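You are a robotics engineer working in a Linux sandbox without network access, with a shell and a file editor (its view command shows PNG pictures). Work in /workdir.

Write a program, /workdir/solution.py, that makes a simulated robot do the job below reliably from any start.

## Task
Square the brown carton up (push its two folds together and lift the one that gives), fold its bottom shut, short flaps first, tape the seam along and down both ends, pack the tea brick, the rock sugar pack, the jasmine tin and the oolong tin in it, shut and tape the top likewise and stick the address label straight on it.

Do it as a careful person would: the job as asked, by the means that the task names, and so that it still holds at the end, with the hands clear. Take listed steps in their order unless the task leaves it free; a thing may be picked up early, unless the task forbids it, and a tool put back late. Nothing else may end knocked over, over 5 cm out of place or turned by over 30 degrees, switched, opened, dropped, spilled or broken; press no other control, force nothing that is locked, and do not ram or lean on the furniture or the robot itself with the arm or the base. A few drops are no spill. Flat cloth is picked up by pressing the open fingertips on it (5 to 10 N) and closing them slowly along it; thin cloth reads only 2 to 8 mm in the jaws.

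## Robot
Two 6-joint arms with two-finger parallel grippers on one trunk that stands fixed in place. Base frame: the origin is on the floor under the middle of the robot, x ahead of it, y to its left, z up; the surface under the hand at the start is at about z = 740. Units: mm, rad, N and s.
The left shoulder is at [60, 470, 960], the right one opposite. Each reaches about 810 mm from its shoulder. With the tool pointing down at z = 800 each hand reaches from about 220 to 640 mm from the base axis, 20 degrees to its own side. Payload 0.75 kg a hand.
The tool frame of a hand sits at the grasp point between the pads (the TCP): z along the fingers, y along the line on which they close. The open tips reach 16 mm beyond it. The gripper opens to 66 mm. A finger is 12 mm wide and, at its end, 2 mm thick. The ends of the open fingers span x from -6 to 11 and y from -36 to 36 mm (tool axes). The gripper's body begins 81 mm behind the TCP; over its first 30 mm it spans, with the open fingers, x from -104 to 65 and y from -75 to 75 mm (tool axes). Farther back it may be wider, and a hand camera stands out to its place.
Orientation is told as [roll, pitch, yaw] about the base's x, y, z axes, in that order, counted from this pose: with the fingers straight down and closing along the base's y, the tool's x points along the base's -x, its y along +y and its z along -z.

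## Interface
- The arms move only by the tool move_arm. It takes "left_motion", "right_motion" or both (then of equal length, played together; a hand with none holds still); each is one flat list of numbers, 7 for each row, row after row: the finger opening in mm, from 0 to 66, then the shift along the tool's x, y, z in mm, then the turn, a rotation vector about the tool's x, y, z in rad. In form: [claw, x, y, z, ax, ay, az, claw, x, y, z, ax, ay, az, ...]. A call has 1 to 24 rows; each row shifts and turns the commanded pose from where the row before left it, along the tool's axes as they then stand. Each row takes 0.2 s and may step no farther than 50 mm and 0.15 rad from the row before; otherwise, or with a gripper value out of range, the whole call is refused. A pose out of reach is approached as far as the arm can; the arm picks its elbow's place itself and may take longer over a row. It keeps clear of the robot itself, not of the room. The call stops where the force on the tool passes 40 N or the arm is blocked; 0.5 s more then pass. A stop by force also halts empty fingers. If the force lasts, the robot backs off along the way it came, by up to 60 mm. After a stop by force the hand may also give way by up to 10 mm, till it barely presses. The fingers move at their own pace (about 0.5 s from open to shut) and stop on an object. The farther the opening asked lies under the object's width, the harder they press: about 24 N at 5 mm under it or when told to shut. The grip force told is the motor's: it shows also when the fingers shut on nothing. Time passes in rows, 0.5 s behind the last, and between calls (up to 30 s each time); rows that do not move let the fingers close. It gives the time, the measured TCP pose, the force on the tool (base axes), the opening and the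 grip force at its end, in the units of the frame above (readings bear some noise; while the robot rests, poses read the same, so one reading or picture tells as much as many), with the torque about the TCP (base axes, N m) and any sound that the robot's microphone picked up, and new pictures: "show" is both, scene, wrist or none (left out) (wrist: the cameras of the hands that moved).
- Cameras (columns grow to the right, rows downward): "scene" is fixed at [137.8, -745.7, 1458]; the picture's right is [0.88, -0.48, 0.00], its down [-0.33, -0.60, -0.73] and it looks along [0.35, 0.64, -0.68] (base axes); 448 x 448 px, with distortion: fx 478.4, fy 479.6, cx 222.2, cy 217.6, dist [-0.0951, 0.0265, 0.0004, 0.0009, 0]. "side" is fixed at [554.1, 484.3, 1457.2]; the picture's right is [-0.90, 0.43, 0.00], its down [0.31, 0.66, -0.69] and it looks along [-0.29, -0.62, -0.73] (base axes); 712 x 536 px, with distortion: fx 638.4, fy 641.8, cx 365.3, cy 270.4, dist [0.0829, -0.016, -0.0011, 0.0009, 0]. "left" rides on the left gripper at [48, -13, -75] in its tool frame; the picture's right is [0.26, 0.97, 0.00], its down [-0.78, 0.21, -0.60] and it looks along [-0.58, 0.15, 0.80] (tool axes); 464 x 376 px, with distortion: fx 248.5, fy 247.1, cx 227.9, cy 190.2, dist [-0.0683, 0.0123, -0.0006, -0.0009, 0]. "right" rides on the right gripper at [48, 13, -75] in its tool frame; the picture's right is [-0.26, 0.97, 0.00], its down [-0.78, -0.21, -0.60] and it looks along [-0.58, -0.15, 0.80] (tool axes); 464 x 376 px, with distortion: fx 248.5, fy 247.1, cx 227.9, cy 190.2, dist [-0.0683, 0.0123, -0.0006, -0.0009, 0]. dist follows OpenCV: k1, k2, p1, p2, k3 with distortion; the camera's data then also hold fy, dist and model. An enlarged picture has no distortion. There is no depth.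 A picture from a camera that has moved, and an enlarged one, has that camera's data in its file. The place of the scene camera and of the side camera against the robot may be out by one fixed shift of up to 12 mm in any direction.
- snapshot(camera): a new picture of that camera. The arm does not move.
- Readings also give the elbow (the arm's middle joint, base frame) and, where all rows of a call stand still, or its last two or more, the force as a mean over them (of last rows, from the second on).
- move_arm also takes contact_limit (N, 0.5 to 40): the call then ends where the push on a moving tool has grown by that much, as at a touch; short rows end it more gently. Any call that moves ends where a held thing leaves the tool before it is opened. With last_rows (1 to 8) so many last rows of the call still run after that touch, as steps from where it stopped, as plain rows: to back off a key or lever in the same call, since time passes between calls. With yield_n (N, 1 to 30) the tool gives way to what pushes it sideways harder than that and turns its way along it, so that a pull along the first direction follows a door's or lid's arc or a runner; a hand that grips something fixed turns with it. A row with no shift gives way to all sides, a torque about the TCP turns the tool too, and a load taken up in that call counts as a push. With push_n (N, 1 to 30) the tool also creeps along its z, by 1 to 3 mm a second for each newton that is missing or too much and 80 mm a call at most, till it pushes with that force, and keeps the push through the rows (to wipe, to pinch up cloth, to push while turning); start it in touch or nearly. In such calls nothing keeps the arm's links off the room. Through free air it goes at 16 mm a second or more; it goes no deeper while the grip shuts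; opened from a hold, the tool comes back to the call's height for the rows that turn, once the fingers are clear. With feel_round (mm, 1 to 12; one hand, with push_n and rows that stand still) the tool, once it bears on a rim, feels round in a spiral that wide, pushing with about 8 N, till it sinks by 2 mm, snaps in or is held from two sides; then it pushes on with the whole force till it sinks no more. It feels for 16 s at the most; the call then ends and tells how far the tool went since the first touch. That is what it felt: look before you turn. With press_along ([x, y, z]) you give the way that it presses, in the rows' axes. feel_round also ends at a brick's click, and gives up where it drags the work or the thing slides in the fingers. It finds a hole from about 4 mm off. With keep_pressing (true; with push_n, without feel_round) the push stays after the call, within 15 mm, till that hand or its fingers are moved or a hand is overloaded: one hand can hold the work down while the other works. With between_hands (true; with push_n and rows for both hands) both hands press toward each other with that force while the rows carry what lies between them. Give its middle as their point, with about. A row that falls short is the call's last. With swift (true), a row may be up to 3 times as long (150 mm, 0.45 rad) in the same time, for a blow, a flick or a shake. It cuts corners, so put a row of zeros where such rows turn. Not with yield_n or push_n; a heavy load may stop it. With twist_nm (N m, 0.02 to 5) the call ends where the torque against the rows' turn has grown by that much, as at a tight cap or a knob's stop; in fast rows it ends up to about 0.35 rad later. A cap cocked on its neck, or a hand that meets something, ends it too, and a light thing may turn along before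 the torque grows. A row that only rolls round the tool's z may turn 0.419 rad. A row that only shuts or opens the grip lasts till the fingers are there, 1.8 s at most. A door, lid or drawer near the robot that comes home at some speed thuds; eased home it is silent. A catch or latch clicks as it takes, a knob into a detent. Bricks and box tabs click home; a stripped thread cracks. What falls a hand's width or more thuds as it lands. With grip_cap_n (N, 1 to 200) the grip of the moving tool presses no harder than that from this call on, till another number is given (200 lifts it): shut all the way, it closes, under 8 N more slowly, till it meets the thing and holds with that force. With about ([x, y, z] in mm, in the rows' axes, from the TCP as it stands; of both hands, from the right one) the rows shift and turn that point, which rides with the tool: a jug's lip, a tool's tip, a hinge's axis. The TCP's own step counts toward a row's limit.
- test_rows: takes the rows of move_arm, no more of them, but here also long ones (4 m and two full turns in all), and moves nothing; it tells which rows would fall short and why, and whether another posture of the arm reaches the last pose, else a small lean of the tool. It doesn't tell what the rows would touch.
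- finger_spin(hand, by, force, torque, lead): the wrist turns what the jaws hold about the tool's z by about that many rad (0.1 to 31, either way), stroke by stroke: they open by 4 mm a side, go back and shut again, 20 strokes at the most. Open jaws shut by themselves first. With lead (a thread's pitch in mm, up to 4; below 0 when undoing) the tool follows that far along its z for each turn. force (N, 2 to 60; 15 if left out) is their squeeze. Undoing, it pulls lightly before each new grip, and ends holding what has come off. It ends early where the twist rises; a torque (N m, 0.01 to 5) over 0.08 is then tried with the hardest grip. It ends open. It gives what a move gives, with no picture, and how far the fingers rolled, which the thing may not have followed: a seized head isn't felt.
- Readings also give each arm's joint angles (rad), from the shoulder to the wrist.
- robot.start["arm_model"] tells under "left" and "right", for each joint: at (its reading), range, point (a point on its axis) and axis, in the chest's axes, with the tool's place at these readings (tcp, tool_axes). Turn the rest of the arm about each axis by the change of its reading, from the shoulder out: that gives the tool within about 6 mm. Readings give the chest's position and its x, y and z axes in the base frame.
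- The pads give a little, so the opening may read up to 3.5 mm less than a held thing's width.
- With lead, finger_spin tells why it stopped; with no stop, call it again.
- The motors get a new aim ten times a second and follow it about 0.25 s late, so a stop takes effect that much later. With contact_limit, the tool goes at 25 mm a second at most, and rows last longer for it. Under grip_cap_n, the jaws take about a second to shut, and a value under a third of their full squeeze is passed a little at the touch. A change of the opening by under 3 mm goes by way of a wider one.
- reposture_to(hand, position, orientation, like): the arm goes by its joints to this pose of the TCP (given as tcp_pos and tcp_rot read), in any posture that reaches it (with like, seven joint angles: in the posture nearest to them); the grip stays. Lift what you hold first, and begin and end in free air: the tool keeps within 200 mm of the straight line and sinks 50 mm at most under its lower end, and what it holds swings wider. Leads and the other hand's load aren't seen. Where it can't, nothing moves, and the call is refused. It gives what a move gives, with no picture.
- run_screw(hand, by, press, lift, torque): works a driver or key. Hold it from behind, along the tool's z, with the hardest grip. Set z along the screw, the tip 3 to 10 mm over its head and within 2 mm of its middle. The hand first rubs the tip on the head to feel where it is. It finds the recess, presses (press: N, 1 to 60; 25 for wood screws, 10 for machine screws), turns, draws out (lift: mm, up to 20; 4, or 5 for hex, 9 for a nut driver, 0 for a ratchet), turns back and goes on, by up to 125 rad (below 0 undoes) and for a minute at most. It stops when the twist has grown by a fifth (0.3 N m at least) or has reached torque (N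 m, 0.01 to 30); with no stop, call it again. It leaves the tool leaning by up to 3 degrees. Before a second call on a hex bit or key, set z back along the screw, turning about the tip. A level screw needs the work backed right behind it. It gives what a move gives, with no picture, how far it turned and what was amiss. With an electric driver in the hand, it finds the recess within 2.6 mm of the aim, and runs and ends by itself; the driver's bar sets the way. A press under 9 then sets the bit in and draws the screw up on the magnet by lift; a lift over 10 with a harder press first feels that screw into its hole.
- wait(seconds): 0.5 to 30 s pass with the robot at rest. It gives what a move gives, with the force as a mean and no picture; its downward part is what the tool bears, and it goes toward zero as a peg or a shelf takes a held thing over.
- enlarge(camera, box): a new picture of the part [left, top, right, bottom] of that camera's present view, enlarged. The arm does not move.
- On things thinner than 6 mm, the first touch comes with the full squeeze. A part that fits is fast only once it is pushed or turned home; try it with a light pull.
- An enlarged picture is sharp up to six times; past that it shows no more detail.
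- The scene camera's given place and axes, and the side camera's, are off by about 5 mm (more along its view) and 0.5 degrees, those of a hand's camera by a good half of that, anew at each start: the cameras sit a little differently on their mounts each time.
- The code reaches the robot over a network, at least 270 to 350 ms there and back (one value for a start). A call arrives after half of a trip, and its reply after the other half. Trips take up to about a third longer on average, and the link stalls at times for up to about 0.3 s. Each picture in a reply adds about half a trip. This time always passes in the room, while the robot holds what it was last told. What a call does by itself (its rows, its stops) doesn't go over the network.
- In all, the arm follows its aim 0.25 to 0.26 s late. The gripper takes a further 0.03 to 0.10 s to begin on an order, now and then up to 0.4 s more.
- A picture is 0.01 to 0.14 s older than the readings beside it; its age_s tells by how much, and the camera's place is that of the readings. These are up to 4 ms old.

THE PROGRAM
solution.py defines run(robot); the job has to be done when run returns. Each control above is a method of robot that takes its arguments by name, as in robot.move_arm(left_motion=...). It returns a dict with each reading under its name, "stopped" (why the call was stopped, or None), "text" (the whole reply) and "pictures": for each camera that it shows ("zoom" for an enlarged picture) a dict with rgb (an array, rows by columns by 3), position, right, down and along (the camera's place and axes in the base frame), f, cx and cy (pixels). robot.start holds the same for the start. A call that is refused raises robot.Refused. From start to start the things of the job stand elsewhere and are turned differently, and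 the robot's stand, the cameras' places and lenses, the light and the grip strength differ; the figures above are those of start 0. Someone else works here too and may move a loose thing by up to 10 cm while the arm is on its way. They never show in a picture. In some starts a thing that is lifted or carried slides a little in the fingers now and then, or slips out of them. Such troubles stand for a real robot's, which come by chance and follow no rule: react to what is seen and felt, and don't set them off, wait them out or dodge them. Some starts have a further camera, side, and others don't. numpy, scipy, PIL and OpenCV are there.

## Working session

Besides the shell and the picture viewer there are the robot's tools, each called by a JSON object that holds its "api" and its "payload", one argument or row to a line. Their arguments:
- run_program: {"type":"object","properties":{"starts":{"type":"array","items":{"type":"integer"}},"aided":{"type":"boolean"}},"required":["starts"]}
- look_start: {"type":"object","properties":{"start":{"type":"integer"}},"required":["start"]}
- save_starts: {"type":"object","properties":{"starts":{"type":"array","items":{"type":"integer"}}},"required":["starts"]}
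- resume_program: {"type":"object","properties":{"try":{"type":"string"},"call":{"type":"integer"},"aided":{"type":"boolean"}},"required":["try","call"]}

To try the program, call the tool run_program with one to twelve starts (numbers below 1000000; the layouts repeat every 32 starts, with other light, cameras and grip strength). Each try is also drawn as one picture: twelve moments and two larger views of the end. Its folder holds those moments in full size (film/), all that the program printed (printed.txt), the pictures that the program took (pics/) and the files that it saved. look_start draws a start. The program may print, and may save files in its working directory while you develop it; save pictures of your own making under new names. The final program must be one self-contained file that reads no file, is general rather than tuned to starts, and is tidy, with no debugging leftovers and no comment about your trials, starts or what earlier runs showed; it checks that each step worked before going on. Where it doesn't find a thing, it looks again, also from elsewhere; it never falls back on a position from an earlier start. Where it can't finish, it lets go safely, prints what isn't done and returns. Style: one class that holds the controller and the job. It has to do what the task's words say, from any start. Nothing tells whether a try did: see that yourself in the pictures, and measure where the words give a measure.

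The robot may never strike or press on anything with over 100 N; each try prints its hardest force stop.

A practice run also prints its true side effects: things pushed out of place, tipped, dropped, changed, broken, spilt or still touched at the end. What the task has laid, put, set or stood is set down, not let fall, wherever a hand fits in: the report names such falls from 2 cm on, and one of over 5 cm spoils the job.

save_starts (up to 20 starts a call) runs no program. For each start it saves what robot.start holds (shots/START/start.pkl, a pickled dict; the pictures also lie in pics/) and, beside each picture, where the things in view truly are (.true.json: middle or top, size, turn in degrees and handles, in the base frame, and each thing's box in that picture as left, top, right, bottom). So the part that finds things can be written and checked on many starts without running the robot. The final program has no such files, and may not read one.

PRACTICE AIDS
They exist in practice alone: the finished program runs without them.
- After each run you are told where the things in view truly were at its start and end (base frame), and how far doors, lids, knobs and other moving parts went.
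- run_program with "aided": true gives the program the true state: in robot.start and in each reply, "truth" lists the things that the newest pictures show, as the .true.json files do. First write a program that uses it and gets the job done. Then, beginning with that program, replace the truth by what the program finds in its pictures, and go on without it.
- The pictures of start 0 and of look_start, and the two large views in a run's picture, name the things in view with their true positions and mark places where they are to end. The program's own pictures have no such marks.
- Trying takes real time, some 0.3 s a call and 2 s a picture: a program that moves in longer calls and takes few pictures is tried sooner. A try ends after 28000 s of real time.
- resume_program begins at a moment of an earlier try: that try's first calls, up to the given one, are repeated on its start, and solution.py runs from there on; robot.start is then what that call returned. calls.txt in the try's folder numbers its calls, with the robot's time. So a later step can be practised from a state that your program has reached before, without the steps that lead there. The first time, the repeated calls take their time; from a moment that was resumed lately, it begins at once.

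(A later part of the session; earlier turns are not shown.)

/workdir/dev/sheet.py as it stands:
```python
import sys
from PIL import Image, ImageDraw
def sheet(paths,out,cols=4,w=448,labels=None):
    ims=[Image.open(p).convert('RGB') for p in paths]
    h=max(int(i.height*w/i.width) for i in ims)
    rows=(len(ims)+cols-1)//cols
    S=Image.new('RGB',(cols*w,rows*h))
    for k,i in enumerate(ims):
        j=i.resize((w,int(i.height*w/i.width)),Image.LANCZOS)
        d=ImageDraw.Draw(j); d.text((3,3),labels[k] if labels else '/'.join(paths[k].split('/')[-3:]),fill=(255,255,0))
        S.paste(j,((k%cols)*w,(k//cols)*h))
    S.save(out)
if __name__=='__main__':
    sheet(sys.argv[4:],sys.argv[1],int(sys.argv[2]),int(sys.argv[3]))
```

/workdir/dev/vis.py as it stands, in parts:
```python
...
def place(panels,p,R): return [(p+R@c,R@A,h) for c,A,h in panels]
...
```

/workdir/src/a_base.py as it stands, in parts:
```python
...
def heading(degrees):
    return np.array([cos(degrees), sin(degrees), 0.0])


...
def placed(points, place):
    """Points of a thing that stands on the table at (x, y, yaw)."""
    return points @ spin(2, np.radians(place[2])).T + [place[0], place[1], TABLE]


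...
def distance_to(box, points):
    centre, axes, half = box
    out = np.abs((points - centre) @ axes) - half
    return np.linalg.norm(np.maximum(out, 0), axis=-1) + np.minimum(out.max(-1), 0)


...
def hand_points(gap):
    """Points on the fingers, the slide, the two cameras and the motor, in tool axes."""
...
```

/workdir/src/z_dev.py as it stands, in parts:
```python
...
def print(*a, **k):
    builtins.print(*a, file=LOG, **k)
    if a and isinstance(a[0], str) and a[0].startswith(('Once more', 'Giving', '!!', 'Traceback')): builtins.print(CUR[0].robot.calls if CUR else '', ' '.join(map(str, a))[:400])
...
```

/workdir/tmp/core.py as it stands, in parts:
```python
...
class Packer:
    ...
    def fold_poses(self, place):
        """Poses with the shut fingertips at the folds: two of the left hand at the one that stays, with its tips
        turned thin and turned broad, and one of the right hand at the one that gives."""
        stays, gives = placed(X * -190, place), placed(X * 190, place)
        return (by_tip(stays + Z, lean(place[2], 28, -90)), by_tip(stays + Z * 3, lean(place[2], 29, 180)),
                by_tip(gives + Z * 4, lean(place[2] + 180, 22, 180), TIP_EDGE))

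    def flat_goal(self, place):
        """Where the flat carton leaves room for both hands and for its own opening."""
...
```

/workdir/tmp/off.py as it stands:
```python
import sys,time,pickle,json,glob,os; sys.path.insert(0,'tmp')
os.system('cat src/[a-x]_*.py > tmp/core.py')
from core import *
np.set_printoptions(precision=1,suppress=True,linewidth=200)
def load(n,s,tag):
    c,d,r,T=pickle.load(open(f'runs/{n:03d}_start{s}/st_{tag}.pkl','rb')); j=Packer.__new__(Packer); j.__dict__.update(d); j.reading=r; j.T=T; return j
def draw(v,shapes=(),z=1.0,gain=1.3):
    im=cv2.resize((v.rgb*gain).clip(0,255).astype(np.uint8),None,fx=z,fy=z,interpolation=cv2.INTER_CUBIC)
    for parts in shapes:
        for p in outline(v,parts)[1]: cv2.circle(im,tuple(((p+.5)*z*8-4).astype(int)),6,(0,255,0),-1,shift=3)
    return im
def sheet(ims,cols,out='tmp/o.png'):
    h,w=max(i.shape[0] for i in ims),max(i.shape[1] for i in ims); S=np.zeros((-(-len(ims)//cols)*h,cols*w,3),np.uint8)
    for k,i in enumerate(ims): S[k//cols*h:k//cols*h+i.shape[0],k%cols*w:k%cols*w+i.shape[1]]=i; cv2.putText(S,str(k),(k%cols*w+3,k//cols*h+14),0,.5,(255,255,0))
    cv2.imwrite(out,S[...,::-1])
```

{"api": "resume_program", "payload": {
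  "try": "runs/102_start22",
  "call": 154,
  "aided": true
}}

```text
start 22: the program ran to its end; ended at 590 s after 123 calls; force stops 0; side effects: parcel back bottom is still touched; parcel gun is still touched; picture: runs/104_start22/film.png
truly, at the start (base frame, mm): tea brick middle [380.0, 277.0, 753.0], turned -147.0 degrees; brown carton inside top [322.0, -234.0, 823.0], turned -9.0 degrees; rock sugar pack middle [387.0, 172.0, 758.0], turned 82.0 degrees; jasmine tin middle [384.0, 66.0, 760.0], turned 44.0 degrees; oolong tin middle [537.0, 33.0, 760.0], turned -167.0 degrees; address label middle [514.0, 261.0, 815.0], turned -89.0 degrees; brown carton left wall middle [299.0, -185.0, 748.0], turned to 2.0 degrees (shut 90.0, open 0.0); brown carton left top flap middle [313.0, -99.0, 748.0], turned to 0.0 degrees (shut 90.0, open 0.0); brown carton front top flap middle [344.0, -100.0, 742.0], turned to 0.0 degrees (shut 90.0, open 0.0); brown carton left bottom flap middle [285.0, -272.0, 748.0], turned to 0.0 degrees (shut 90.0, open 0.0); brown carton front bottom flap middle [315.0, -280.0, 742.0], turned to 0.0 degrees (shut 90.0, open 0.0); label feeder middle [547.0, 262.0, 777.0], turned -89.0 degrees; brown carton back wall middle [487.0, -216.0, 751.0], turned to 178.0 degrees (shut 90.0, open 0.0); brown carton back top flap middle [502.0, -126.0, 751.0], turned to 0.0 degrees (shut 90.0, open 0.0); brown carton back bottom flap middle [472.0, -306.0, 751.0], turned to 0.0 degrees (shut 90.0, open 0.0); brown carton right wall middle [517.0, -221.0, 745.0], turned to 2.0 degrees (shut 90.0, open 0.0)
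truly, at the end (base frame, mm): brown carton middle [323.0, -190.0, 871.0], turned -72.0 degrees; tea brick middle [380.0, 277.0, 753.0], turned -147.0 degrees; brown carton inside top [401.0, -164.0, 916.0], turned -72.0 degrees; rock sugar pack middle [387.0, 172.0, 758.0], turned 82.0 degrees; jasmine tin middle [384.0, 66.0, 760.0], turned 44.0 degrees; oolong tin middle [537.0, 33.0, 760.0], turned -167.0 degrees; address label middle [514.0, 261.0, 815.0], turned -89.0 degrees; red tape gun middle [460.0, -188.0, 1090.0], turned -138.0 degrees; brown carton left bottom flap middle [378.0, -97.0, 918.0], turned to 89.8 degrees (shut 90.0, open 0.0); brown carton left wall middle [366.0, -58.0, 871.0], turned to 89.8 degrees (shut 90.0, open 0.0); brown carton back bottom flap middle [440.0, -152.0, 922.0], turned to 90.0 degrees (shut 90.0, open 0.0); brown carton back wall middle [479.0, -139.0, 871.0], turned to 90.2 degrees (shut 90.0, open 0.0); brown carton front bottom flap middle [362.0, -177.0, 922.0], turned to 89.8 degrees (shut 90.0, open 0.0); brown carton left top flap middle [366.0, -58.0, 784.0], turned to 0.1 degrees (shut 90.0, open 0.0); brown carton back top flap middle [477.0, -139.0, 780.0], turned to 2.1 degrees (shut 90.0, open 0.0); brown carton right bottom flap middle [424.0, -232.0, 918.0], turned to 89.8 degrees (shut 90.0, open 0.0)
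truly, parts that move: brown carton left wall turns from 90 (shut) to 0 (open) degrees: 2 at the start, 2 to 135 on the way, 89.8 at the end; brown carton left top flap turns from 90 (shut) to 0 (open) degrees: 0 at the start, 0 to 0.4 on the way, 0.1 at the end; brown carton front top flap turns from 90 (shut) to 0 (open) degrees: 0 at the start, -0.5 to 5.3 on the way, 1.4 at the end; brown carton left bottom flap turns from 90 (shut) to 0 (open) degrees: 0 at the start, 0 to 111.1 on the way, 89.8 at the end; brown carton front bottom flap turns from 90 (shut) to 0 (open) degrees: 0 at the start, 0 to 90.3 on the way, 89.8 at the end; brown carton back wall turns from 90 (shut) to 0 (open) degrees: 178 at the start, 45 to 178 on the way, 90.2 at the end; brown carton back top flap turns from 90 (shut) to 0 (open) degrees: 0 at the start, -1.1 to 3.9 on the way, 2.1 at the end; brown carton back bottom flap turns from 90 (shut) to 0 (open) degrees: 0 at the start, -3.5 to 90.3 on the way, 90 at the end
```

```bash
cd /workdir; cat runs/104_start22/log.txt | cut -c1-170 | sed 's/  */ /g; s/\.\]/]/g; s/\. / /g' | awk '/^--/{printf "%s ", $0; next} {print}'
```

```text
172 seat [ 1.6 -5 3.1 2.5] 0.83 22.0 32.3
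177 seat [ 0.1 -3.2 2.2 0.8] 0.85 21.8 32.3
181 seen [ 402 -170.4 108.5 0.1 89.6 88.5 52.2 52.5] agree 0.74 true-seen [-2.5 6.8]
 off(a,y,yaw) 8 0 1 z 871 tilt 90 BB=52 BT=2 FB=52 LB=87 LW=90 RB=87
188 aim [-125 0 -50] at [-125 0 -52] F [-5 -3 -9] TRUE [-128 -14 -53] phi 244 dip -2 R box 8 1 1
189 aim [-125 0 -44] at [-125 1 -47] F [ -5 -3 -10] TRUE [-127 -15 -46] phi 245 dip -2 box 8 1 1
190 aim [-125 0 -38] at [-124 1 -41] F [-5 -3 -9] TRUE [-128 -14 -39] phi 245 dip -2 box 8 1 1
191 aim [-125 0 -32] at [-125 0 -35] F [-6 -2 -9] TRUE [-127 -15 -34] phi 245 dip -2 box 8 1 1
192 aim [-125 -0 -26] at [-123 1 -28] F [-4 -1 -9] TRUE [-126 -14 -26] phi 245 dip -2 R box 9 1 1
193 aim [-125 0 -20] at [-122 2 -21] F [-4 -3 -9] TRUE [-127 -13 -22] phi 245 dip -2 box 10 1 1
194 aim [-125 0 -14] at [-122 1 -15] F [-6 -2 -8] TRUE [-127 -13 -15] phi 245 dip -2 box 10 1 1
195 aim [-125 0 -8] at [-122 2 -9] F [ -6 -4 -10] TRUE [-127 -13 -9] phi 245 dip -2 box 10 1 1
197 aim [-107 0 16] at [-108 -0 14] F [-1 -0 -8] TRUE [-110 -17 17] phi 189 dip -3 box 8 1 1
198 aim [-103 0 12] at [-108 1 8] F [-2 1 5] TRUE [-111 -13 11] phi 183 dip -2 R box 8 1 1
199 aim [-88 -0 16] at [-90 -1 16] F [-1 4 -5] TRUE [-92 -15 19] phi 179 dip -2 box 8 1 1
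200 aim [-65 -0 12] at [-72 0 8] F [-2 3 3] TRUE [-74 -16 12] phi 173 dip -2 R box 8 1 1
201 aim [-40 -0 12] at [-48 -1 8] F [-4 2 2] TRUE [-48 -17 12] phi 173 dip -3 box 8 1 1
[x call 205 t 469 cpu 5]
-- 0 172 6 (-60, -15) 0 206 lift aim [-60 -0 26] at [-63 -1 25] F [-0 1 -7] TRUE [-65 -17 29] phi 170 dip -3 R box 8 1 1
207 aim [-15 0 12] at [-22 -1 9] F [-3 3 0] TRUE [-22 -13 12] phi 170 dip -2 R box 8 1 1
-- 5 172 6 (-60, -15) 0 210 aim [-15 5 12] at [-22 5 8] F [-4 2 1] TRUE [-23 -8 12] phi 170 dip -2 R box 7 -0 1
-- 10 172 6 (-60, -15) 0 213 aim [-15 10 12] at [-22 11 8] F [-3 2 0] TRUE [-22 -3 12] phi 170 dip -2 R box 7 -0 1
-- 15 172 6 (-60, -15) 0 216 aim [-15 15 12] at [-21 15 9] F [-2 3 1] TRUE [-20 2 12] phi 170 dip -2 R box 6 -0 -0
-- 20 172 6 (-60, -15) 0 219 aim [-15 20 12] at [-21 21 8] F [-3 3 0] TRUE [-21 8 12] phi 170 dip -2 R box 6 -0 -0
-- 25 172 6 (-60, -15) 0 222 aim [-15 25 12] at [-21 27 8] F [-3 2 -1] TRUE [-21 15 12] phi 170 dip -1 R box 6 -0 -0
-- 30 172 6 (-60, -15) 0 225 aim [-15 30 12] at [-20 32 9] F [-3 3 1] TRUE [-20 20 12] phi 170 dip -1 box 6 -0 -0
-- -4 172 6 (-60, -15) 0 228 aim [-15 -4 12] at [-19 -3 9] F [-3 2 0] TRUE [-19 -14 12] phi 170 dip -1 RR box 6 -0 -0
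-- -8 172 6 (-60, -15) 0 231 aim [-15 -8 12] at [-21 -7 8] F [-3 3 1] TRUE [-20 -19 12] phi 170 dip -2 box 6 -0 -0
-- -12 172 6 (-60, -15) 0 234 aim [-15 -12 12] at [-21 -11 9] F [-3 2 -0] TRUE [-20 -24 12] phi 170 dip -2 box 6 -0 -0
-- 8 150 6 (-60, -15) 0 237 aim [-15 8 12] at [-19 9 9] F [-4 2 0] TRUE [-15 -3 11] phi 150 dip -2 RR box 6 -0 -0
-- 8 144 6 (-60, -15) 0 240 aim [-15 8 12] at [-17 11 9] F [-5 3 1] TRUE [-14 0 11] phi 144 dip -1 SRR box 6 -0 -0
-- 8 138 6 (-60, -15) 0 243 aim [-15 8 12] at [-16 10 8] F [-4 3 1] TRUE [-14 -2 11] phi 138 dip -1 SRR box 6 -0 -0
-- 8 132 6 (-60, -15) 0 245 lift aim [-60 8 26] at [-62 11 27] F [ 4 -3 -5] TRUE [-58 -1 29] phi 131 dip -1 S box 6 -0 -0
246 aim [-15 8 12] at [-16 10 8] F [-4 2 1] TRUE [-15 -1 13] phi 131 dip -1 RR box 6 -0 -0
-- 8 192 6 (-60, -15) 0 248 lift aim [-60 8 26] at [-61 10 24] F [ 2 -5 -4] TRUE [-62 -2 27] phi 190 dip -1 R box 6 -0 -0
249 aim [-15 8 12] at [-23 7 8] F [-3 3 2] TRUE [-22 -3 12] phi 190 dip -1 R box 6 -0 -0
-- 8 197 6 (-60, -15) 0 252 aim [-15 8 12] at [-23 8 8] F [-2 3 -0] TRUE [-22 -3 12] phi 195 dip -1 R box 6 -0 -0
-- 8 202 6 (-60, -15) 0 255 aim [-15 8 12] at [-22 9 8] F [-2 3 2] TRUE [-20 1 12] phi 200 dip -0 R box 6 -0 -0
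-- 8 207 6 (-60, -15) 0 258 aim [-15 8 12] at [-22 9 7] F [-2 3 2] TRUE [-20 2 11] phi 205 dip 0 R box 6 -0 -0
-- 8 172 1.5 (-60, -15) 0 261 aim [-15 8 12] at [-17 10 9] F [-3 3 -6] TRUE [-15 2 14] phi 171 dip -0 box 6 -0 -0
-- 8 172 2.5 (-60, -15) 0 264 aim [-15 8 12] at [-17 11 8] F [-4 3 -4] TRUE [-14 4 12] phi 171 dip 1 box 6 -0 -0
-- 8 172 3.5 (-60, -15) 0 267 aim [-15 8 12] at [-18 12 8] F [-4 3 -4] TRUE [-16 3 12] phi 171 dip -0 box 6 -0 -0
-- 8 172 6 (-15, -60) 0 270 aim [-60 8 12] at [-61 14 7] F [ 3 -3 0] TRUE [-58 4 12] phi 171 dip 0 RR box 6 -0 -0
-- 8 172 6 (-60, -15) 12 273 aim [-15 8 12] at [-20 9 11] F [-3 4 -0] TRUE [-17 1 15] phi 171 dip 12 R box 6 -0 -0
-- 8 172 6 (-60, -15) 20 276 aim [-15 8 12] at [-19 7 14] F [-4 4 2] TRUE [-18 -0 16] phi 170 dip 20 RR box 6 -0 -0
[y call 277 t 590 cpu 6]
```

```bash
cd /workdir/runs; f() { cut -c1-170 | sed 's/heard: //g; s/  */ /g; s/\.\]/]/g; s/\. / /g; s/handle err/he/'; }; echo START14; sed -n 73,130p 102_start14/log.txt | f;  echo START16; sed -n 73,97p 102_start16/log.txt | f
```

```text
START14
==== 5 taping the bottom
160 seat [-3.5 2.2 0.4 -0.1] 0.87 21.8 19.8
165 seat [-2.1 2.1 -5.4 -0.2] 0.89 21.8 19.9
169 seen [ 440.8 -217.1 114.1 0.5 88.9 90.5 52.4 53 ] agree 0.73 true-seen [0.7 3.1]
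 off(a,y,yaw) 4 -1 0 z 871 tilt 90 BB=52 BT=2 FB=52 FT=2 LB=88 LW=89 RB=88
179 aim [-125 -0 -47] at [-122 -0 -44] F [-8 -4 -7] he [ 9 -4 3] phi 230 ['rip'] box 5 -3 -0
180 aim [-125 -0 -31] at [-116 3 -33] F [-2 -1 -7] he [12 -4 6] phi 228 box 6 -4 1
181 aim [-125 -0 -31] at [-110 2 -29] F [-5 -2 -7] he [13 -3 6] phi 227 box 12 -5 2
182 aim [-125 -0 -14] at [-108 3 -13] F [ 0 -0 -7] he [13 -3 7] phi 226 box 12 -5 2
183 aim [-125 -0 -14] at [-108 2 -12] F [-7 -2 -7] he [14 -4 6] phi 226 box 12 -5 2
184 aim [-107 0 16] at [-110 1 12] F [-3 -6 -4] he [ 8 -1 -3] phi 202 box 12 -5 2
185 aim [-103 0 12] at [-114 2 10] F [-6 -3 3] he [ 8 -2 -4] phi 194 ['d: snap, rip'] box 12 -5 2
186 aim [-88 -0 16] at [-90 0 17] F [-2 -5 -2] he [ 7 -1 -5] phi 187 box 12 -5 2
187 aim [-65 0 12] at [-73 3 10] F [-2 -3 4] he [-2 -4 -4] phi 187 ['rip'] box 12 -5 2
188 aim [-10 -0 12] at [-20 -2 14] F [-2 4 5] he [-1 -5 -7] phi 183 ['rd: rip, rip'] box 12 -5 2
196 aim [108 -0 12] at [93 -4 16] F [-4 3 5] he [ 7 -4 -4] phi 167 ['ip, rip, rip'] box 12 -5 2
198 aim [131 -0 -15] at [130 2 -8] F [-5 3 -1] he [ 6 -3 -5] phi 99 box 12 -5 2
203 aim [125 0 -15] at [119 -1 -11] F [10 -3 -7] he [ 6 -4 4] phi 107 ['rip'] box 12 -5 2
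204 aim [125 -0 -32] at [116 -1 -28] F [ 3 2 -1] he [ 6 -4 4] phi 109 box 12 -6 2
205 aim [125 -0 -32] at [ 98 -4 -29] F [ 2 -0 -3] he [ 6 -6 6] phi 108 box -5 -39 18
206 aim [125 -0 -49] at [100 -3 -46] F [-1 -1 -1] he [ 5 -6 6] phi 111 box -3 -39 19
207 aim [125 0 -49] at [ 96 -3 -46] F [ 4 -2 -3] he [ 5 -6 6] phi 110 box -5 -40 19
208 aim [137 -0 -47] at [135 1 -49] F [ 0 -0 -7] he [ 3 -5 6] phi 116 box -7 -42 19
209 aim [213 -0 60] at [210 0 59] F [ 2 -1 -7] he [ 0 -5 0] phi 160 ['snap'] box -7 -42 19
Once more, as the tape broke off.
213 seat [ 0.1 1.3 -4.5 2.3] 0.9 22.1 20.2
214 seat [-0.3 1.2 -4.6 2.2] 0.9 22.1 20.2
218 seen [ 480 -208.8 133.5 -0 91.2 121.8 88.6 93.7] agree 0.74 true-seen [39.7 11.6]
 off(a,y,yaw) -5 -40 20 z 871 tilt 90 BB=90 FB=90 FT=2 LB=90 LW=90 RB=90
228 aim [-125 -0 -47] at [-119 -1 -42] F [-11 -5 -7] he [ 7 -4 4] phi 228 box 3 -3 0
229 aim [-125 -0 -47] at [-110 -3 -39] F [-10 -4 -7] he [11 -5 8] phi 223 box 3 -3 0
230 aim [-125 0 -31] at [-109 -3 -28] F [-2 0 -8] he [13 -4 10] phi 224 box 3 -3 0
231 aim [-125 0 -31] at [-109 -2 -28] F [-10 -4 -7] he [12 -5 11] phi 224 box 3 -3 0
232 aim [-125 0 -14] at [-108 -2 -13] F [-6 -4 -7] he [13 -4 9] phi 222 box 3 -3 0
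233 aim [-125 0 -14] at [-108 -1 -14] F [-10 -2 -7] he [14 -5 10] phi 222 box 3 -3 0
234 aim [-107 -0 16] at [-110 2 16] F [-7 -3 -4] he [ 9 -4 -2] phi 199 box 3 -3 0
235 aim [-103 -0 12] at [-114 4 12] F [-7 -3 2] he [ 8 -4 -3] phi 190 box 3 -3 0
236 aim [-88 0 16] at [-89 1 18] F [-5 -5 -3] he [ 7 -4 -3] phi 184 box 3 -3 0
237 aim [-65 -0 12] at [-71 3 15] F [-4 -2 5] he [ 4 -5 -4] phi 181 ['rip'] box 3 -3 0
238 aim [-10 -0 12] at [-16 3 15] F [-5 -3 5] he [ 4 -6 -3] phi 176 ['rd: rip, rip'] box 3 -3 0
242 aim [108 -0 12] at [97 4 17] F [-3 -1 6] he [ 5 -9 -7] phi 163 ['ip, rip, rip'] box 3 -1 0
244 aim [131 -0 -15] at [127 2 -8] F [-2 4 -2] he [ 4 -6 -9] phi 96 box 3 -1 0
247 aim [125 0 -15] at [124 -1 -12] F [ 8 -4 -8] he [ 3 -7 -4] phi 99 ['rip'] box 3 -1 0
248 aim [125 -0 -32] at [122 -1 -27] F [ 5 0 -1] he [ 3 -6 -4] phi 101 ['rip'] box 3 -1 0
249 aim [125 -0 -49] at [121 -0 -44] F [ 5 1 -1] he [ 2 -6 -4] phi 103 box 3 -1 0
250 aim [125 0 -49] at [109 2 -44] F [ 5 -0 -2] he [ 2 -6 4] phi 109 box -0 -5 3
251 aim [137 -0 -47] at [136 1 -49] F [ 0 0 -8] he [ 1 -7 3] phi 114 box -8 -15 9
252 aim [213 -0 60] at [214 -1 58] F [ 1 -1 -6] he [-1 -8 -1] phi 159 ['snap'] box -8 -15 9
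255 seat [ 0.6 0.6 -4.9 3.7] 0.86 22.4 19.9
259 seat [ 1.9 4 -2.9 1 ] 0.81 21.8 20.1
273 seen [ 497.3 -206 142.7 0.3 84.2 84.2 92.8 91.1] agree 0.68 true-seen [18 5.3]
 off(a,y,yaw) -7 -16 9 z 871 tilt 90 BB=90 FB=90 LB=90 LW=90 RB=90
 taped [0 0 1 1 1 1 1 1 1 1 1 1 1 1 1]
293 seat [-1.3 0.3 1.3 0.3] 0.87 21.8 19.6
298 seat [-0.4 1.4 -5.5 -0.3] 0.85 21.8 20.0
302 seen [ 497.5 -206.8 142.6 0.1 84.5 84.7 91.9 90.9] agree 0.72 true-seen [0.7 2.5]
 off(a,y,yaw) 2 -2 0 z 871 tilt 90 BB=90 FB=90 LB=90 LW=90 RB=90
Once more, as a pose is out of the left arm's reach.
START16
==== 5 taping the bottom
206 seat [-1.8 -0.2 -0.2 -0.5] 0.85 21.7 33.5
211 seat [-1 -0.3 -0.4 -1.1] 0.89 21.7 33.2
215 seen [ 404.3 -172.1 110.5 0.4 89.1 90.2 53.5 53.1] agree 0.64 true-seen [-2.4 2.4]
 off(a,y,yaw) 3 2 0 z 871 tilt 90 BB=52 FB=52 FT=2 LB=87 LW=90 RB=87
223 aim [-125 0 -47] at [-123 1 -44] F [-7 -4 -7] he [ 7 -3 1] phi 233 ['rip'] box 10 2 1
224 aim [-125 -0 -31] at [-120 2 -28] F [-4 1 -8] he [ 6 -3 0] phi 236 ['rip'] box 12 1 1
225 aim [-125 0 -14] at [-120 2 -11] F [-5 0 -9] he [ 6 -4 1] phi 234 ['rip'] box 12 1 1
226 aim [-107 0 16] at [-107 3 15] F [-1 0 -8] he [ 6 -2 0] phi 202 box 10 2 1
227 aim [-103 -0 12] at [-113 6 6] F [-5 -4 -1] he [ 5 -1 -1] phi 193 ['rip'] box 10 2 1
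228 aim [-88 0 16] at [-90 2 19] F [-1 -0 -7] he [ 6 1 -8] phi 188 box 10 2 1
229 aim [-65 0 12] at [-73 -0 17] F [-3 2 6] he [ 3 0 -7] phi 183 ['rd: rip, rip'] box 10 2 1
230 aim [-10 0 12] at [-18 -2 18] F [-3 2 6] he [ 3 0 -7] phi 180 ['rd: rip, rip'] box 10 2 1
236 aim [108 0 12] at [100 -3 19] F [-3 2 7] he [ 3 1 -8] phi 169 ['ip, rip, rip'] box 9 1 1
238 aim [131 0 -15] at [135 1 -8] F [-4 3 -2] he [-4 2 1] phi 103 box 9 1 1
243 aim [125 0 -15] at [ 99 -10 -10] F [ 8 -4 -8] he [-5 1 4] phi 104 box -17 -56 31
244 aim [125 0 -15] at [ 93 -10 -10] F [ 6 -2 -8] he [-4 1 4] phi 103 box -19 -72 37
245 aim [125 0 -32] at [ 92 -10 -28] F [-3 4 -2] he [-5 1 4] phi 103 box -19 -73 37
246 aim [125 0 -32] at [ 91 -10 -28] F [ 2 2 -3] he [-5 1 4] phi 103 box -19 -73 37
247 aim [125 0 -49] at [ 93 -11 -44] F [ 1 -0 -2] he [-6 -0 4] phi 105 box -19 -73 37
248 aim [125 0 -49] at [ 91 -11 -44] F [ 3 0 -3] he [-5 0 4] phi 105 box -20 -74 37
249 aim [137 -0 -47] at [121 -6 -47] F [-3 1 -5] he [-6 -0 2] phi 110 box -22 -73 37
250 aim [213 0 60] at [196 -10 57] F [ 0 -0 -6] he [-3 2 -5] phi 155 ['snap'] box -22 -73 37
Once more, as the tape broke off.
254 seat [9 0 1.8 0.9] 0.81 22.0 33.0
```

View /workdir/runs/104_start22/film.png

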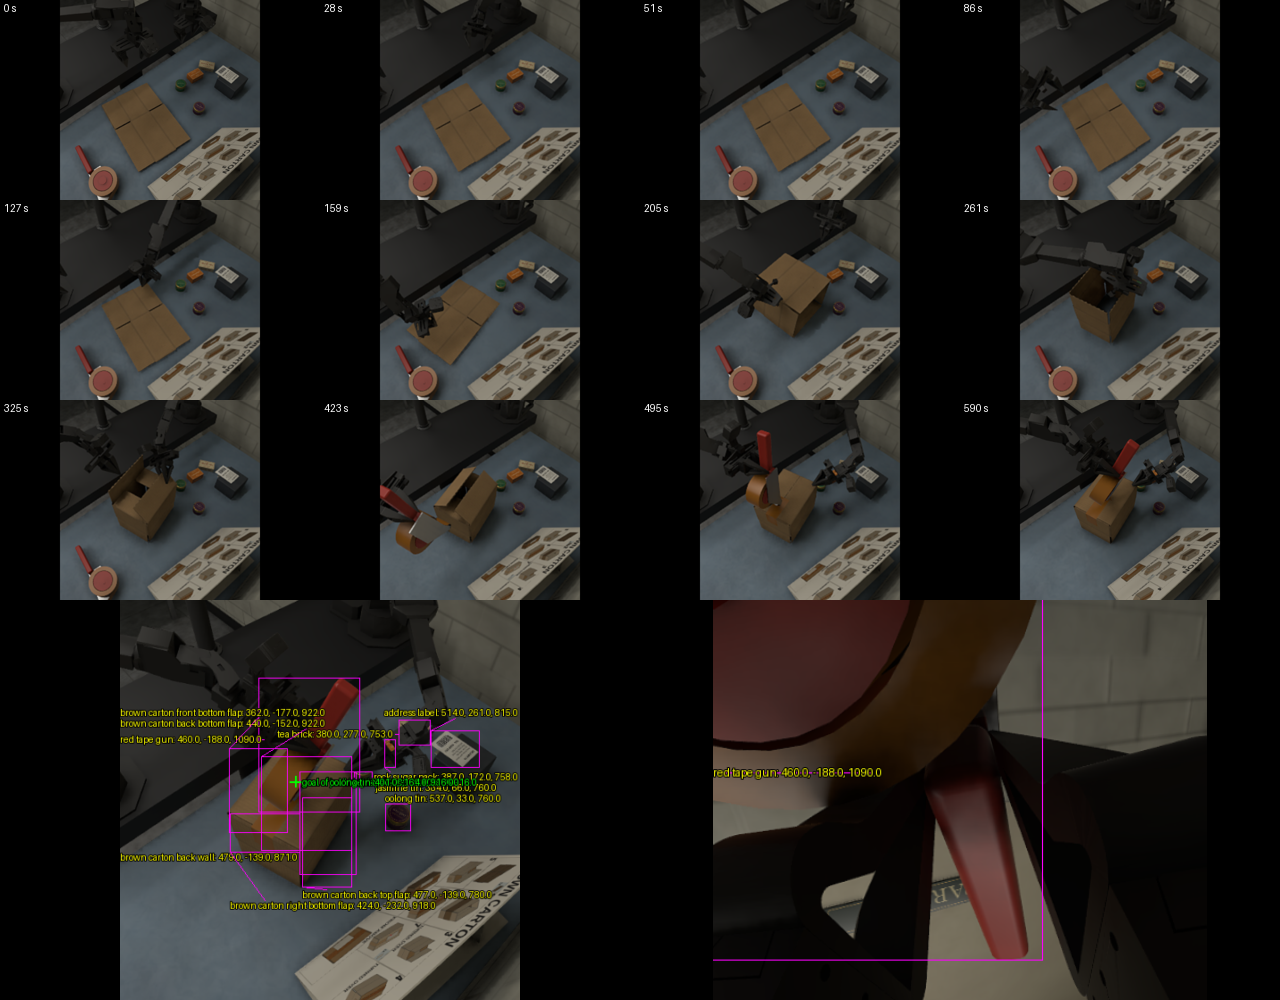

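```bash
cd /workdir
sed -n 1,33p runs/102_start3/log.txt | cut -c1-200 | sed 's/  */ /g; s/\.\]/]/g; s/\. / /g'; python3 dev/sheet.py tmp/o.png 4 340 runs/102_start3/film/*.png
```

```text
==== 0 finding the things
Once more, as the left camera cannot be brought to bear.
[0 call 67 t 255 cpu 28]
==== 1 fetching the far goods
[1 call 67 t 255 cpu 28]
==== 2 squaring the carton up
146 push l F[-1 2 -1] lag[ -9 -18 9] g0 r F[ 3 -1 1] lag[-10 33 3] g0 
 (array([ 405., -131., 745]), -77.0, 2) LW=2
147 lift l F[-0 2 -1] lag[ -9 -18 10] g0 r F[ 2 -1 -4] lag[-15 34 -1] g0 
 (array([ 405., -131., 745]), -76.0, 2) LW=2
149 40 l F[-2 -1 10] lag[-7 -5 -0] g0 r F[-0 -0 -3] lag[-4 11 1] g0 
 (array([ 405., -132., 742]), -76.0, 0) LW=2
151 84 l F[ 4 -4 -0] lag[-3 -1 0] g0 r F[-4 -1 0] lag[-10 1 -19] g0 
 (array([ 405., -132., 742]), -76.0, 0) LW=2
152 105 l F[ 4 -3 0] lag[ 1 -2 -1] g0 r F[-4 -2 0] lag[ -1 -9 -14] g0 
 (array([ 405., -132., 742]), -76.0, 0) LW=2
154 137 l F[ 2 -2 -1] lag[-0 -1 -2] g0 r F[-4 -4 1] lag[ 3 -7 -7] g0 
 (array([ 405., -132., 742]), -76.0, 0) LW=2
[2 call 156 t 453 cpu 32]
==== 3 standing it bottom up
163 seen [ 402.8 -129.7 103.2 0.4 9.4 0 2 0 ] agree 0.15 true-seen None
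 (array([ 405., -132., 742]), -76.0, 0) LW=2
Once more, as the carton does not look as it should.
169 seen [ 403.8 -129.3 103.4 0.3 5.6 0 1 0 ] agree 0.16 true-seen None
 (array([ 405., -132., 742]), -76.0, 0) LW=2
Once more, as the carton does not look as it should.
175 seen [ 404.7 -129.6 103.9 0.7 12.8 0 -0.5 0 ] agree 0.17 true-seen [ 16.7 -96.8]
 (array([ 405., -132., 742]), -76.0, 0) LW=2
Once more, as the carton does not look as it should.
181 seen [ 410.4 -187.3 103.2 46.1 2.9 -12.1 15.8 0 ] agree 0.22 true-seen [ 16.7 -96.8]
 (array([ 405., -132., 742]), -76.0, 0) LW=2
!! step 3 standing it bottom up: the carton does not look as it should ['attempt', 'stand_up', 'see_carton']
[fail call 181 t 483 cpu 37]
```

View /workdir/tmp/o.png

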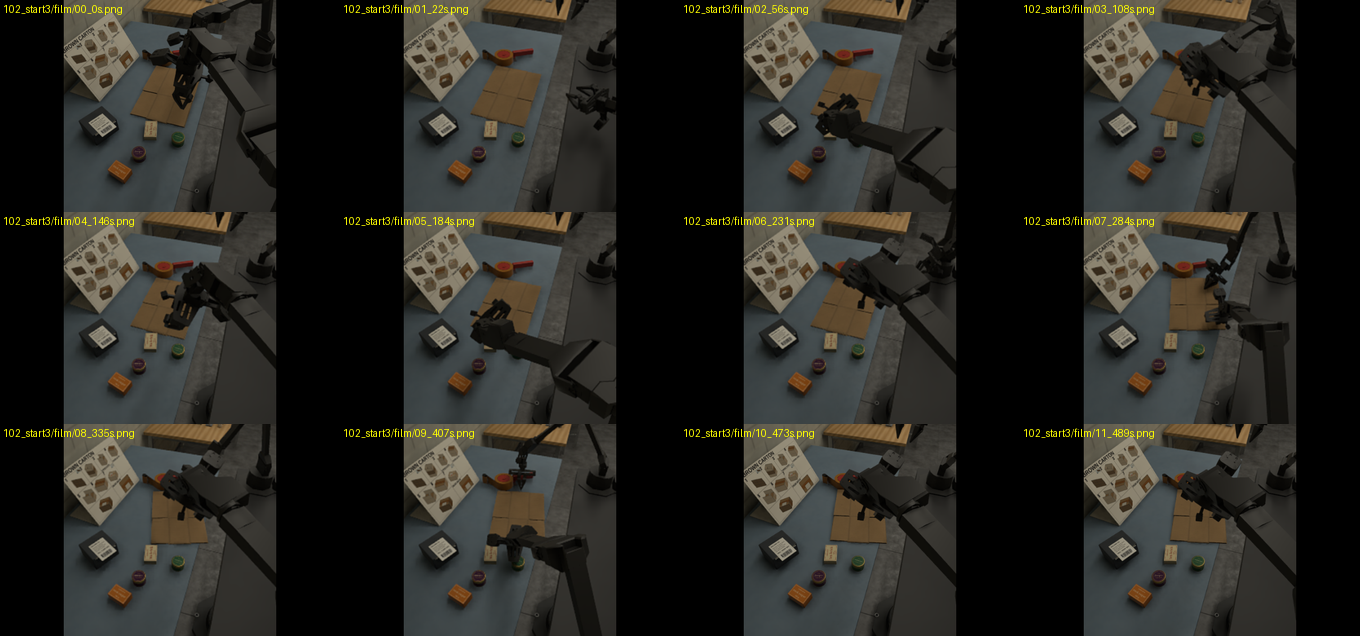

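```bash
cd /workdir; cat > tmp/c2.py <<'E'
from off import *
j=load(102,3,'2'); print({k:v for k,v in j.places.items()}, j.edge)
P=j.places['carton']; place=np.r_[placed(X*-80,P)[:2],P[2]-180]; print(place)
for h,pose,away in zip(('left','left','right'),j.fold_poses(place),(-12,-10,14)):
    pts=pose[0]+hand_points(0)@pose[1].T+heading(place[2])*away
    print(h,{k:round(min(distance_to(b,pts).min() for b in o)) for k,o in j.obstacles.items() if k!='carton'})
for k,t in j.T.items():
    if 'carton' not in k: print(k,t['centre'],t['yaw'],t.get('handles'))
j=load(102,3,'0'); print(j.places['carton'], j.flat_goal(j.places['carton']), j.flat_goal(place))
j=load(102,26,'fail'); print(j.places)
for k,t in j.T.items():
    if 'carton' not in k: print(k,t['centre'],t['yaw'])
print({k:np.median(c.tints,0) for k,c in j.cameras.items()})
E
OMP_NUM_THREADS=1 python3 tmp/c2.py; ls runs/102_start26/pics/*.png | wc -l;  ls runs/102_start26/pics/*.png | sed -n 20,40p | xargs -n1 basename | tr '\n' ' '; ls runs/102_start3/pics/*.png | sed -n 20,60p | xargs -n1 basename | tr '\n' ' '
```

```text
{'carton': array([ 406.8, -112.2,  102. ]), 'tape gun': array([ 477.9, -505. ,   31.5]), 'board': array([ 755.9, -214.4,   -5.2]), 'label': array([648.4, 159.9, -26.4]), 'tea brick': array([471.4,  85.5, 106.5]), 'rock sugar pack': array([509.5, 285. ,  49.7]), 'jasmine tin': array([346.9, 101.3, -23.3]), 'oolong tin': array([473.1, 213.8,   0.5])} 285.0
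[ 423.4 -190.4  -78. ]
left {'tape gun': 379, 'board': 299, 'label': 124, 'tea brick': 52, 'rock sugar pack': 154, 'jasmine tin': 3, 'oolong tin': 93}
left {'tape gun': 391, 'board': 327, 'label': 159, 'tea brick': 43, 'rock sugar pack': 146, 'jasmine tin': 11, 'oolong tin': 81}
right {'tape gun': 10, 'board': 182, 'label': 486, 'tea brick': 414, 'rock sugar pack': 613, 'jasmine tin': 456, 'oolong tin': 559}
tea brick [472.0, 83.0, 753.0] -73.0 None
rock sugar pack [514.0, 300.0, 758.0] 166.0 None
jasmine tin [347.0, 98.0, 760.0] -3.0 None
oolong tin [474.0, 212.0, 760.0] 18.0 None
address label [652.0, 158.0, 815.0] -117.0 None
red tape gun [551.0, -447.0, 769.0] 31.0 [[480.0, -510.0, 769.0]]
label feeder [682.0, 143.0, 777.0] -117.0 None
[ 468.9 -166.6  -90.1] [ 380. -240.  -90.] [ 380. -180.  -96.]
{'carton': array([ 492.2, -282.1,  -76.4]), 'tape gun': array([ 353.3, -640.4,    4.8]), 'board': array([ 664.7, -434.7,    9.1]), 'label': array([516. ,  39. ,  34.8]), 'tea brick': array([394.6, -22.2,  44.1]), 'rock sugar pack': array([394.2,  79. ,  90. ]), 'jasmine tin': array([290.3,  61.6, -22.4])}
tea brick [399.0, -20.0, 753.0] 44.0
rock sugar pack [400.0, 83.0, 758.0] 89.0
jasmine tin [294.0, 65.0, 760.0] -40.0
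oolong tin [301.0, 167.0, 760.0] 73.0
address label [523.0, 42.0, 815.0] -56.0
label feeder [550.0, 60.0, 777.0] -56.0
red tape gun [448.0, -615.0, 769.0] 4.0
{'scene': array([ 0.7, -0.1, 81.5], dtype=float32), 'right': array([-0.2,  0. , 82.5], dtype=float32), 'left': array([ -0.2,   0. , 103.5], dtype=float32), 'side': array([-0.2,  0. , 68. ], dtype=float32)}
104
028_right.png 029_right.png 035_right.png 036_right.png 037_right.png 039_right.png 041_right.png 045_left.png 047_right.png 052_scene.png 053_right.png 054_left.png 055_side.png 056_left.png 058_left.png 059_left.png 060_left.png 062_left.png 065_left.png 066_left.png 067_left.png 031_right.png 034_right.png 037_right.png 040_right.png 041_right.png 043_right.png 044_right.png 049_left.png 051_right.png 056_scene.png 057_right.png 058_left.png 059_side.png 060_left.png 061_left.png 063_left.png 064_left.png 066_left.png 067_left.png 068_left.png 070_left.png 071_left.png 075_right.png 076_right.png 078_right.png 079_right.png 082_right.png 083_right.png 084_right.png 085_right.png 087_right.png 091_left.png 092_right.png 096_left.png 097_right.png 098_scene.png 111_left.png 112_right.png 113_scene.png 124_left.png 125_right.png 
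```

```bash
cd /workdir; P=runs/102_start26/pics; python3 dev/sheet.py tmp/o.png 3 460 $P/045_left.png $P/052_scene.png $P/055_side.png runs/102_start3/pics/049_left.png runs/102_start3/pics/056_scene.png runs/102_start3/pics/059_side.png
```

```text
(no output)
```

View /workdir/tmp/o.png

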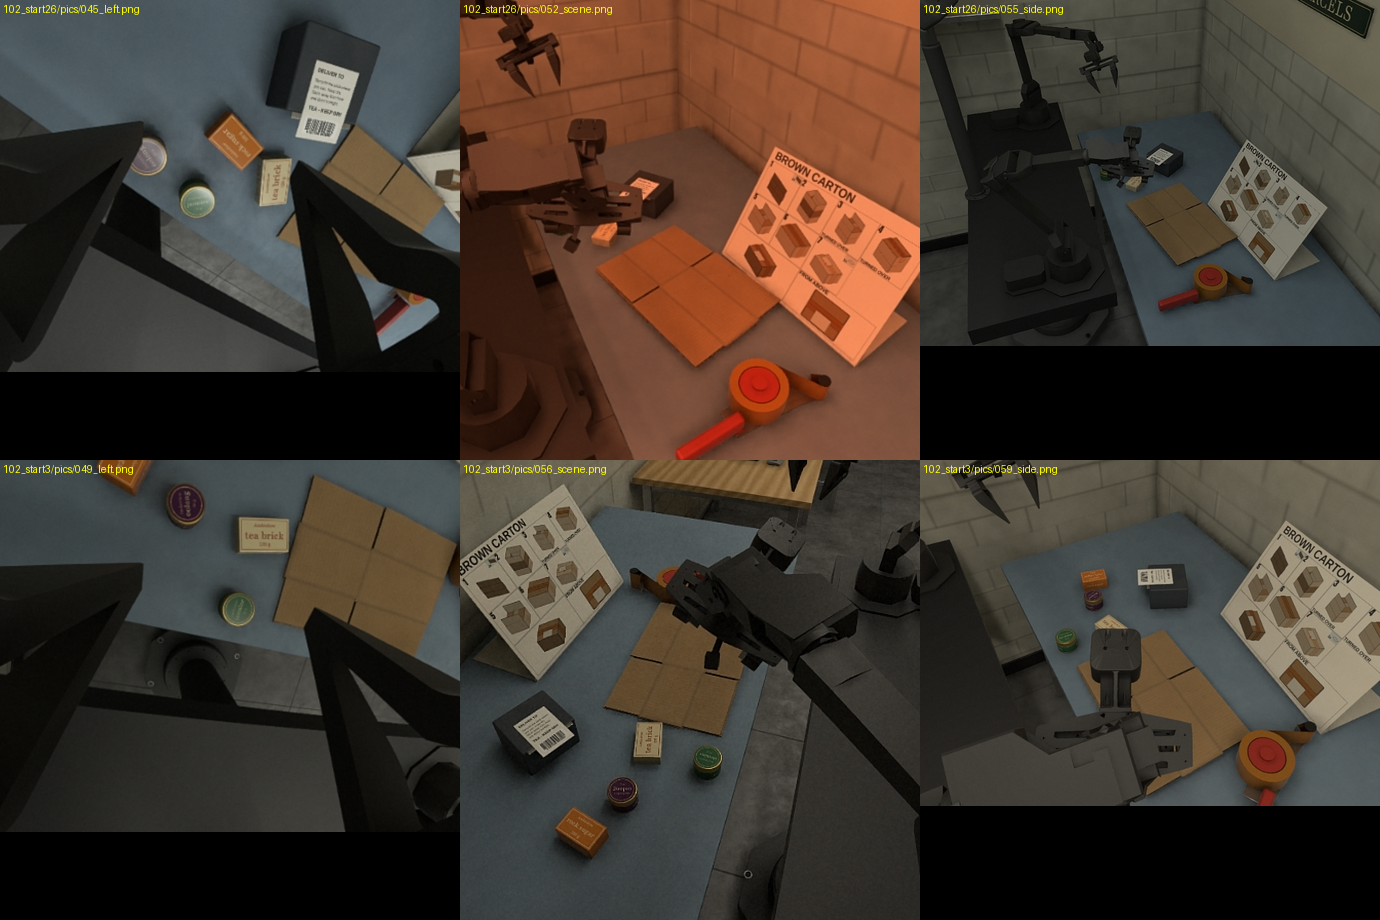

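```bash
cd /workdir; sed -n 127,186p runs/102_start0/log.txt | grep -v "^ *off\|down\| on \|shut" | cut -c1-200 | sed 's/  */ /g; s/\.\]/]/g; s/\. / /g; s/array//g'; grep -n "snapshot" runs/102_start0/calls.txt | awk '$1>330 && $1<440' | cut -d: -f2 | cut -d' ' -f1 | tr '\n' ' '; ls runs/102_start0/pics/*.png | xargs -n1 basename | awk -F_ '$1>380 && $1<520' | tr '\n' ' '
```

```text
==== 8 packing the goods
314 seen [ 388.7 -206.8 110.3 0 -0.6 1.1 1.3 0.2] agree 0.75 true-seen [-1 -3]
 pick left tea brick [397.2 27.6 243.2] [396.7 24.4 63.4] (([397., 25., 753]), 63.0, 0)
(([394., 27., 753]), 63.0, 0)
relay (np.float64(16.0), 'left', 20, 0, ([380., 0., 345]))
 pick right tea brick [377.2 0.5 345.3] [375.7 3.6 165.2] (([377., 3., 753]), 165.0, 0)
(([378., 5., 753]), 165.0, 0)
348 seen [ 389 -206.1 110.1 -0.1 2.4 1 1.4 0.9] agree 0.77 true-seen [ 0.3 -1.2]
(([ 400., -162., 760]), -111.0, 0) [ 399.8 -162.8 747 ]
 pick left rock sugar pack [460.5 147 262.4] [464.4 146.4 85.6] (([461., 146., 758]), 86.0, 0)
(([461., 145., 758]), 86.0, 0)
relay (np.float64(12.791172221449134), 'left', 44, 180, ([440., 40., 15]))
 pick right rock sugar pack [439.4 40.3 13.7] [414.7 37.1 16.8] (([439., 42., 758]), -165.0, 0)
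Once more, as the rock sugar pack has been moved.
 pick left rock sugar pack [434 53.5 49 ] [442 36.6 15.9] (([439., 42., 758]), -165.0, 0)
Once more, as the rock sugar pack has been moved.
 pick right rock sugar pack [440.8 38.5 14.8] [436.9 43.1 15.1] (([439., 42., 758]), -165.0, 0)
(([439., 41., 758]), -165.0, 0)
429 seen [ 389.8 -205.5 110 0.1 2.7 1.2 1.5 0.6] agree 0.72 true-seen [ 0.5 -0.9]
(([ 376., -256., 765]), 69.0, 0) [ 377.5 -253.6 747 ]
 pick right jasmine tin [233 30.5 163.9] [229.2 28.6 -3 ] (([231., 30., 760]), -58.0, 0)
(([231., 29., 760]), -58.0, 0)
463 seen [ 389.9 -205.4 110 0.1 2.8 1 1.4 0.9] agree 0.73 true-seen [-0.3 -1.5]
(([ 446., -259., 767]), 111.0, 0) [ 446.1 -257.3 747 ]
 pick right oolong tin [326.2 139 60.2] [320.9 136.6 -25.9] (([325., 137., 760]), 112.0, 0)
(([325., 138., 760]), 112.0, 0)
503 seen [ 390 -205.2 110 0.1 2.5 1 1.8 1.1] agree 0.72 true-seen [-0.4 -1.6]
(([ 331., -154., 767]), -155.0, 0) [ 333.8 -153.3 747 ]
[8 call 518 t 1034 cpu 49]
3 36 37 38 333 334 338 346 347 348 371 372 375 390 391 398 402 403 407 411 412 416 427 428 429 385_left.png 386_scene.png 387_side.png 409_left.png 410_scene.png 411_side.png 414_left.png 428_left.png 429_scene.png 430_side.png 437_right.png 440_left.png 441_scene.png 442_side.png 446_left.png 449_left.png 450_scene.png 451_side.png 455_right.png 466_left.png 467_scene.png 468_side.png 485_left.png 486_scene.png 487_side.png 491_right.png 500_left.png 501_scene.png 502_side.png 
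```

```bash
cd /workdir; P=runs/102_start0/pics; python3 dev/sheet.py tmp/o.png 3 440 $P/437_right.png $P/440_left.png $P/441_scene.png $P/446_left.png $P/449_left.png $P/455_right.png
```

```text
(no output)
```

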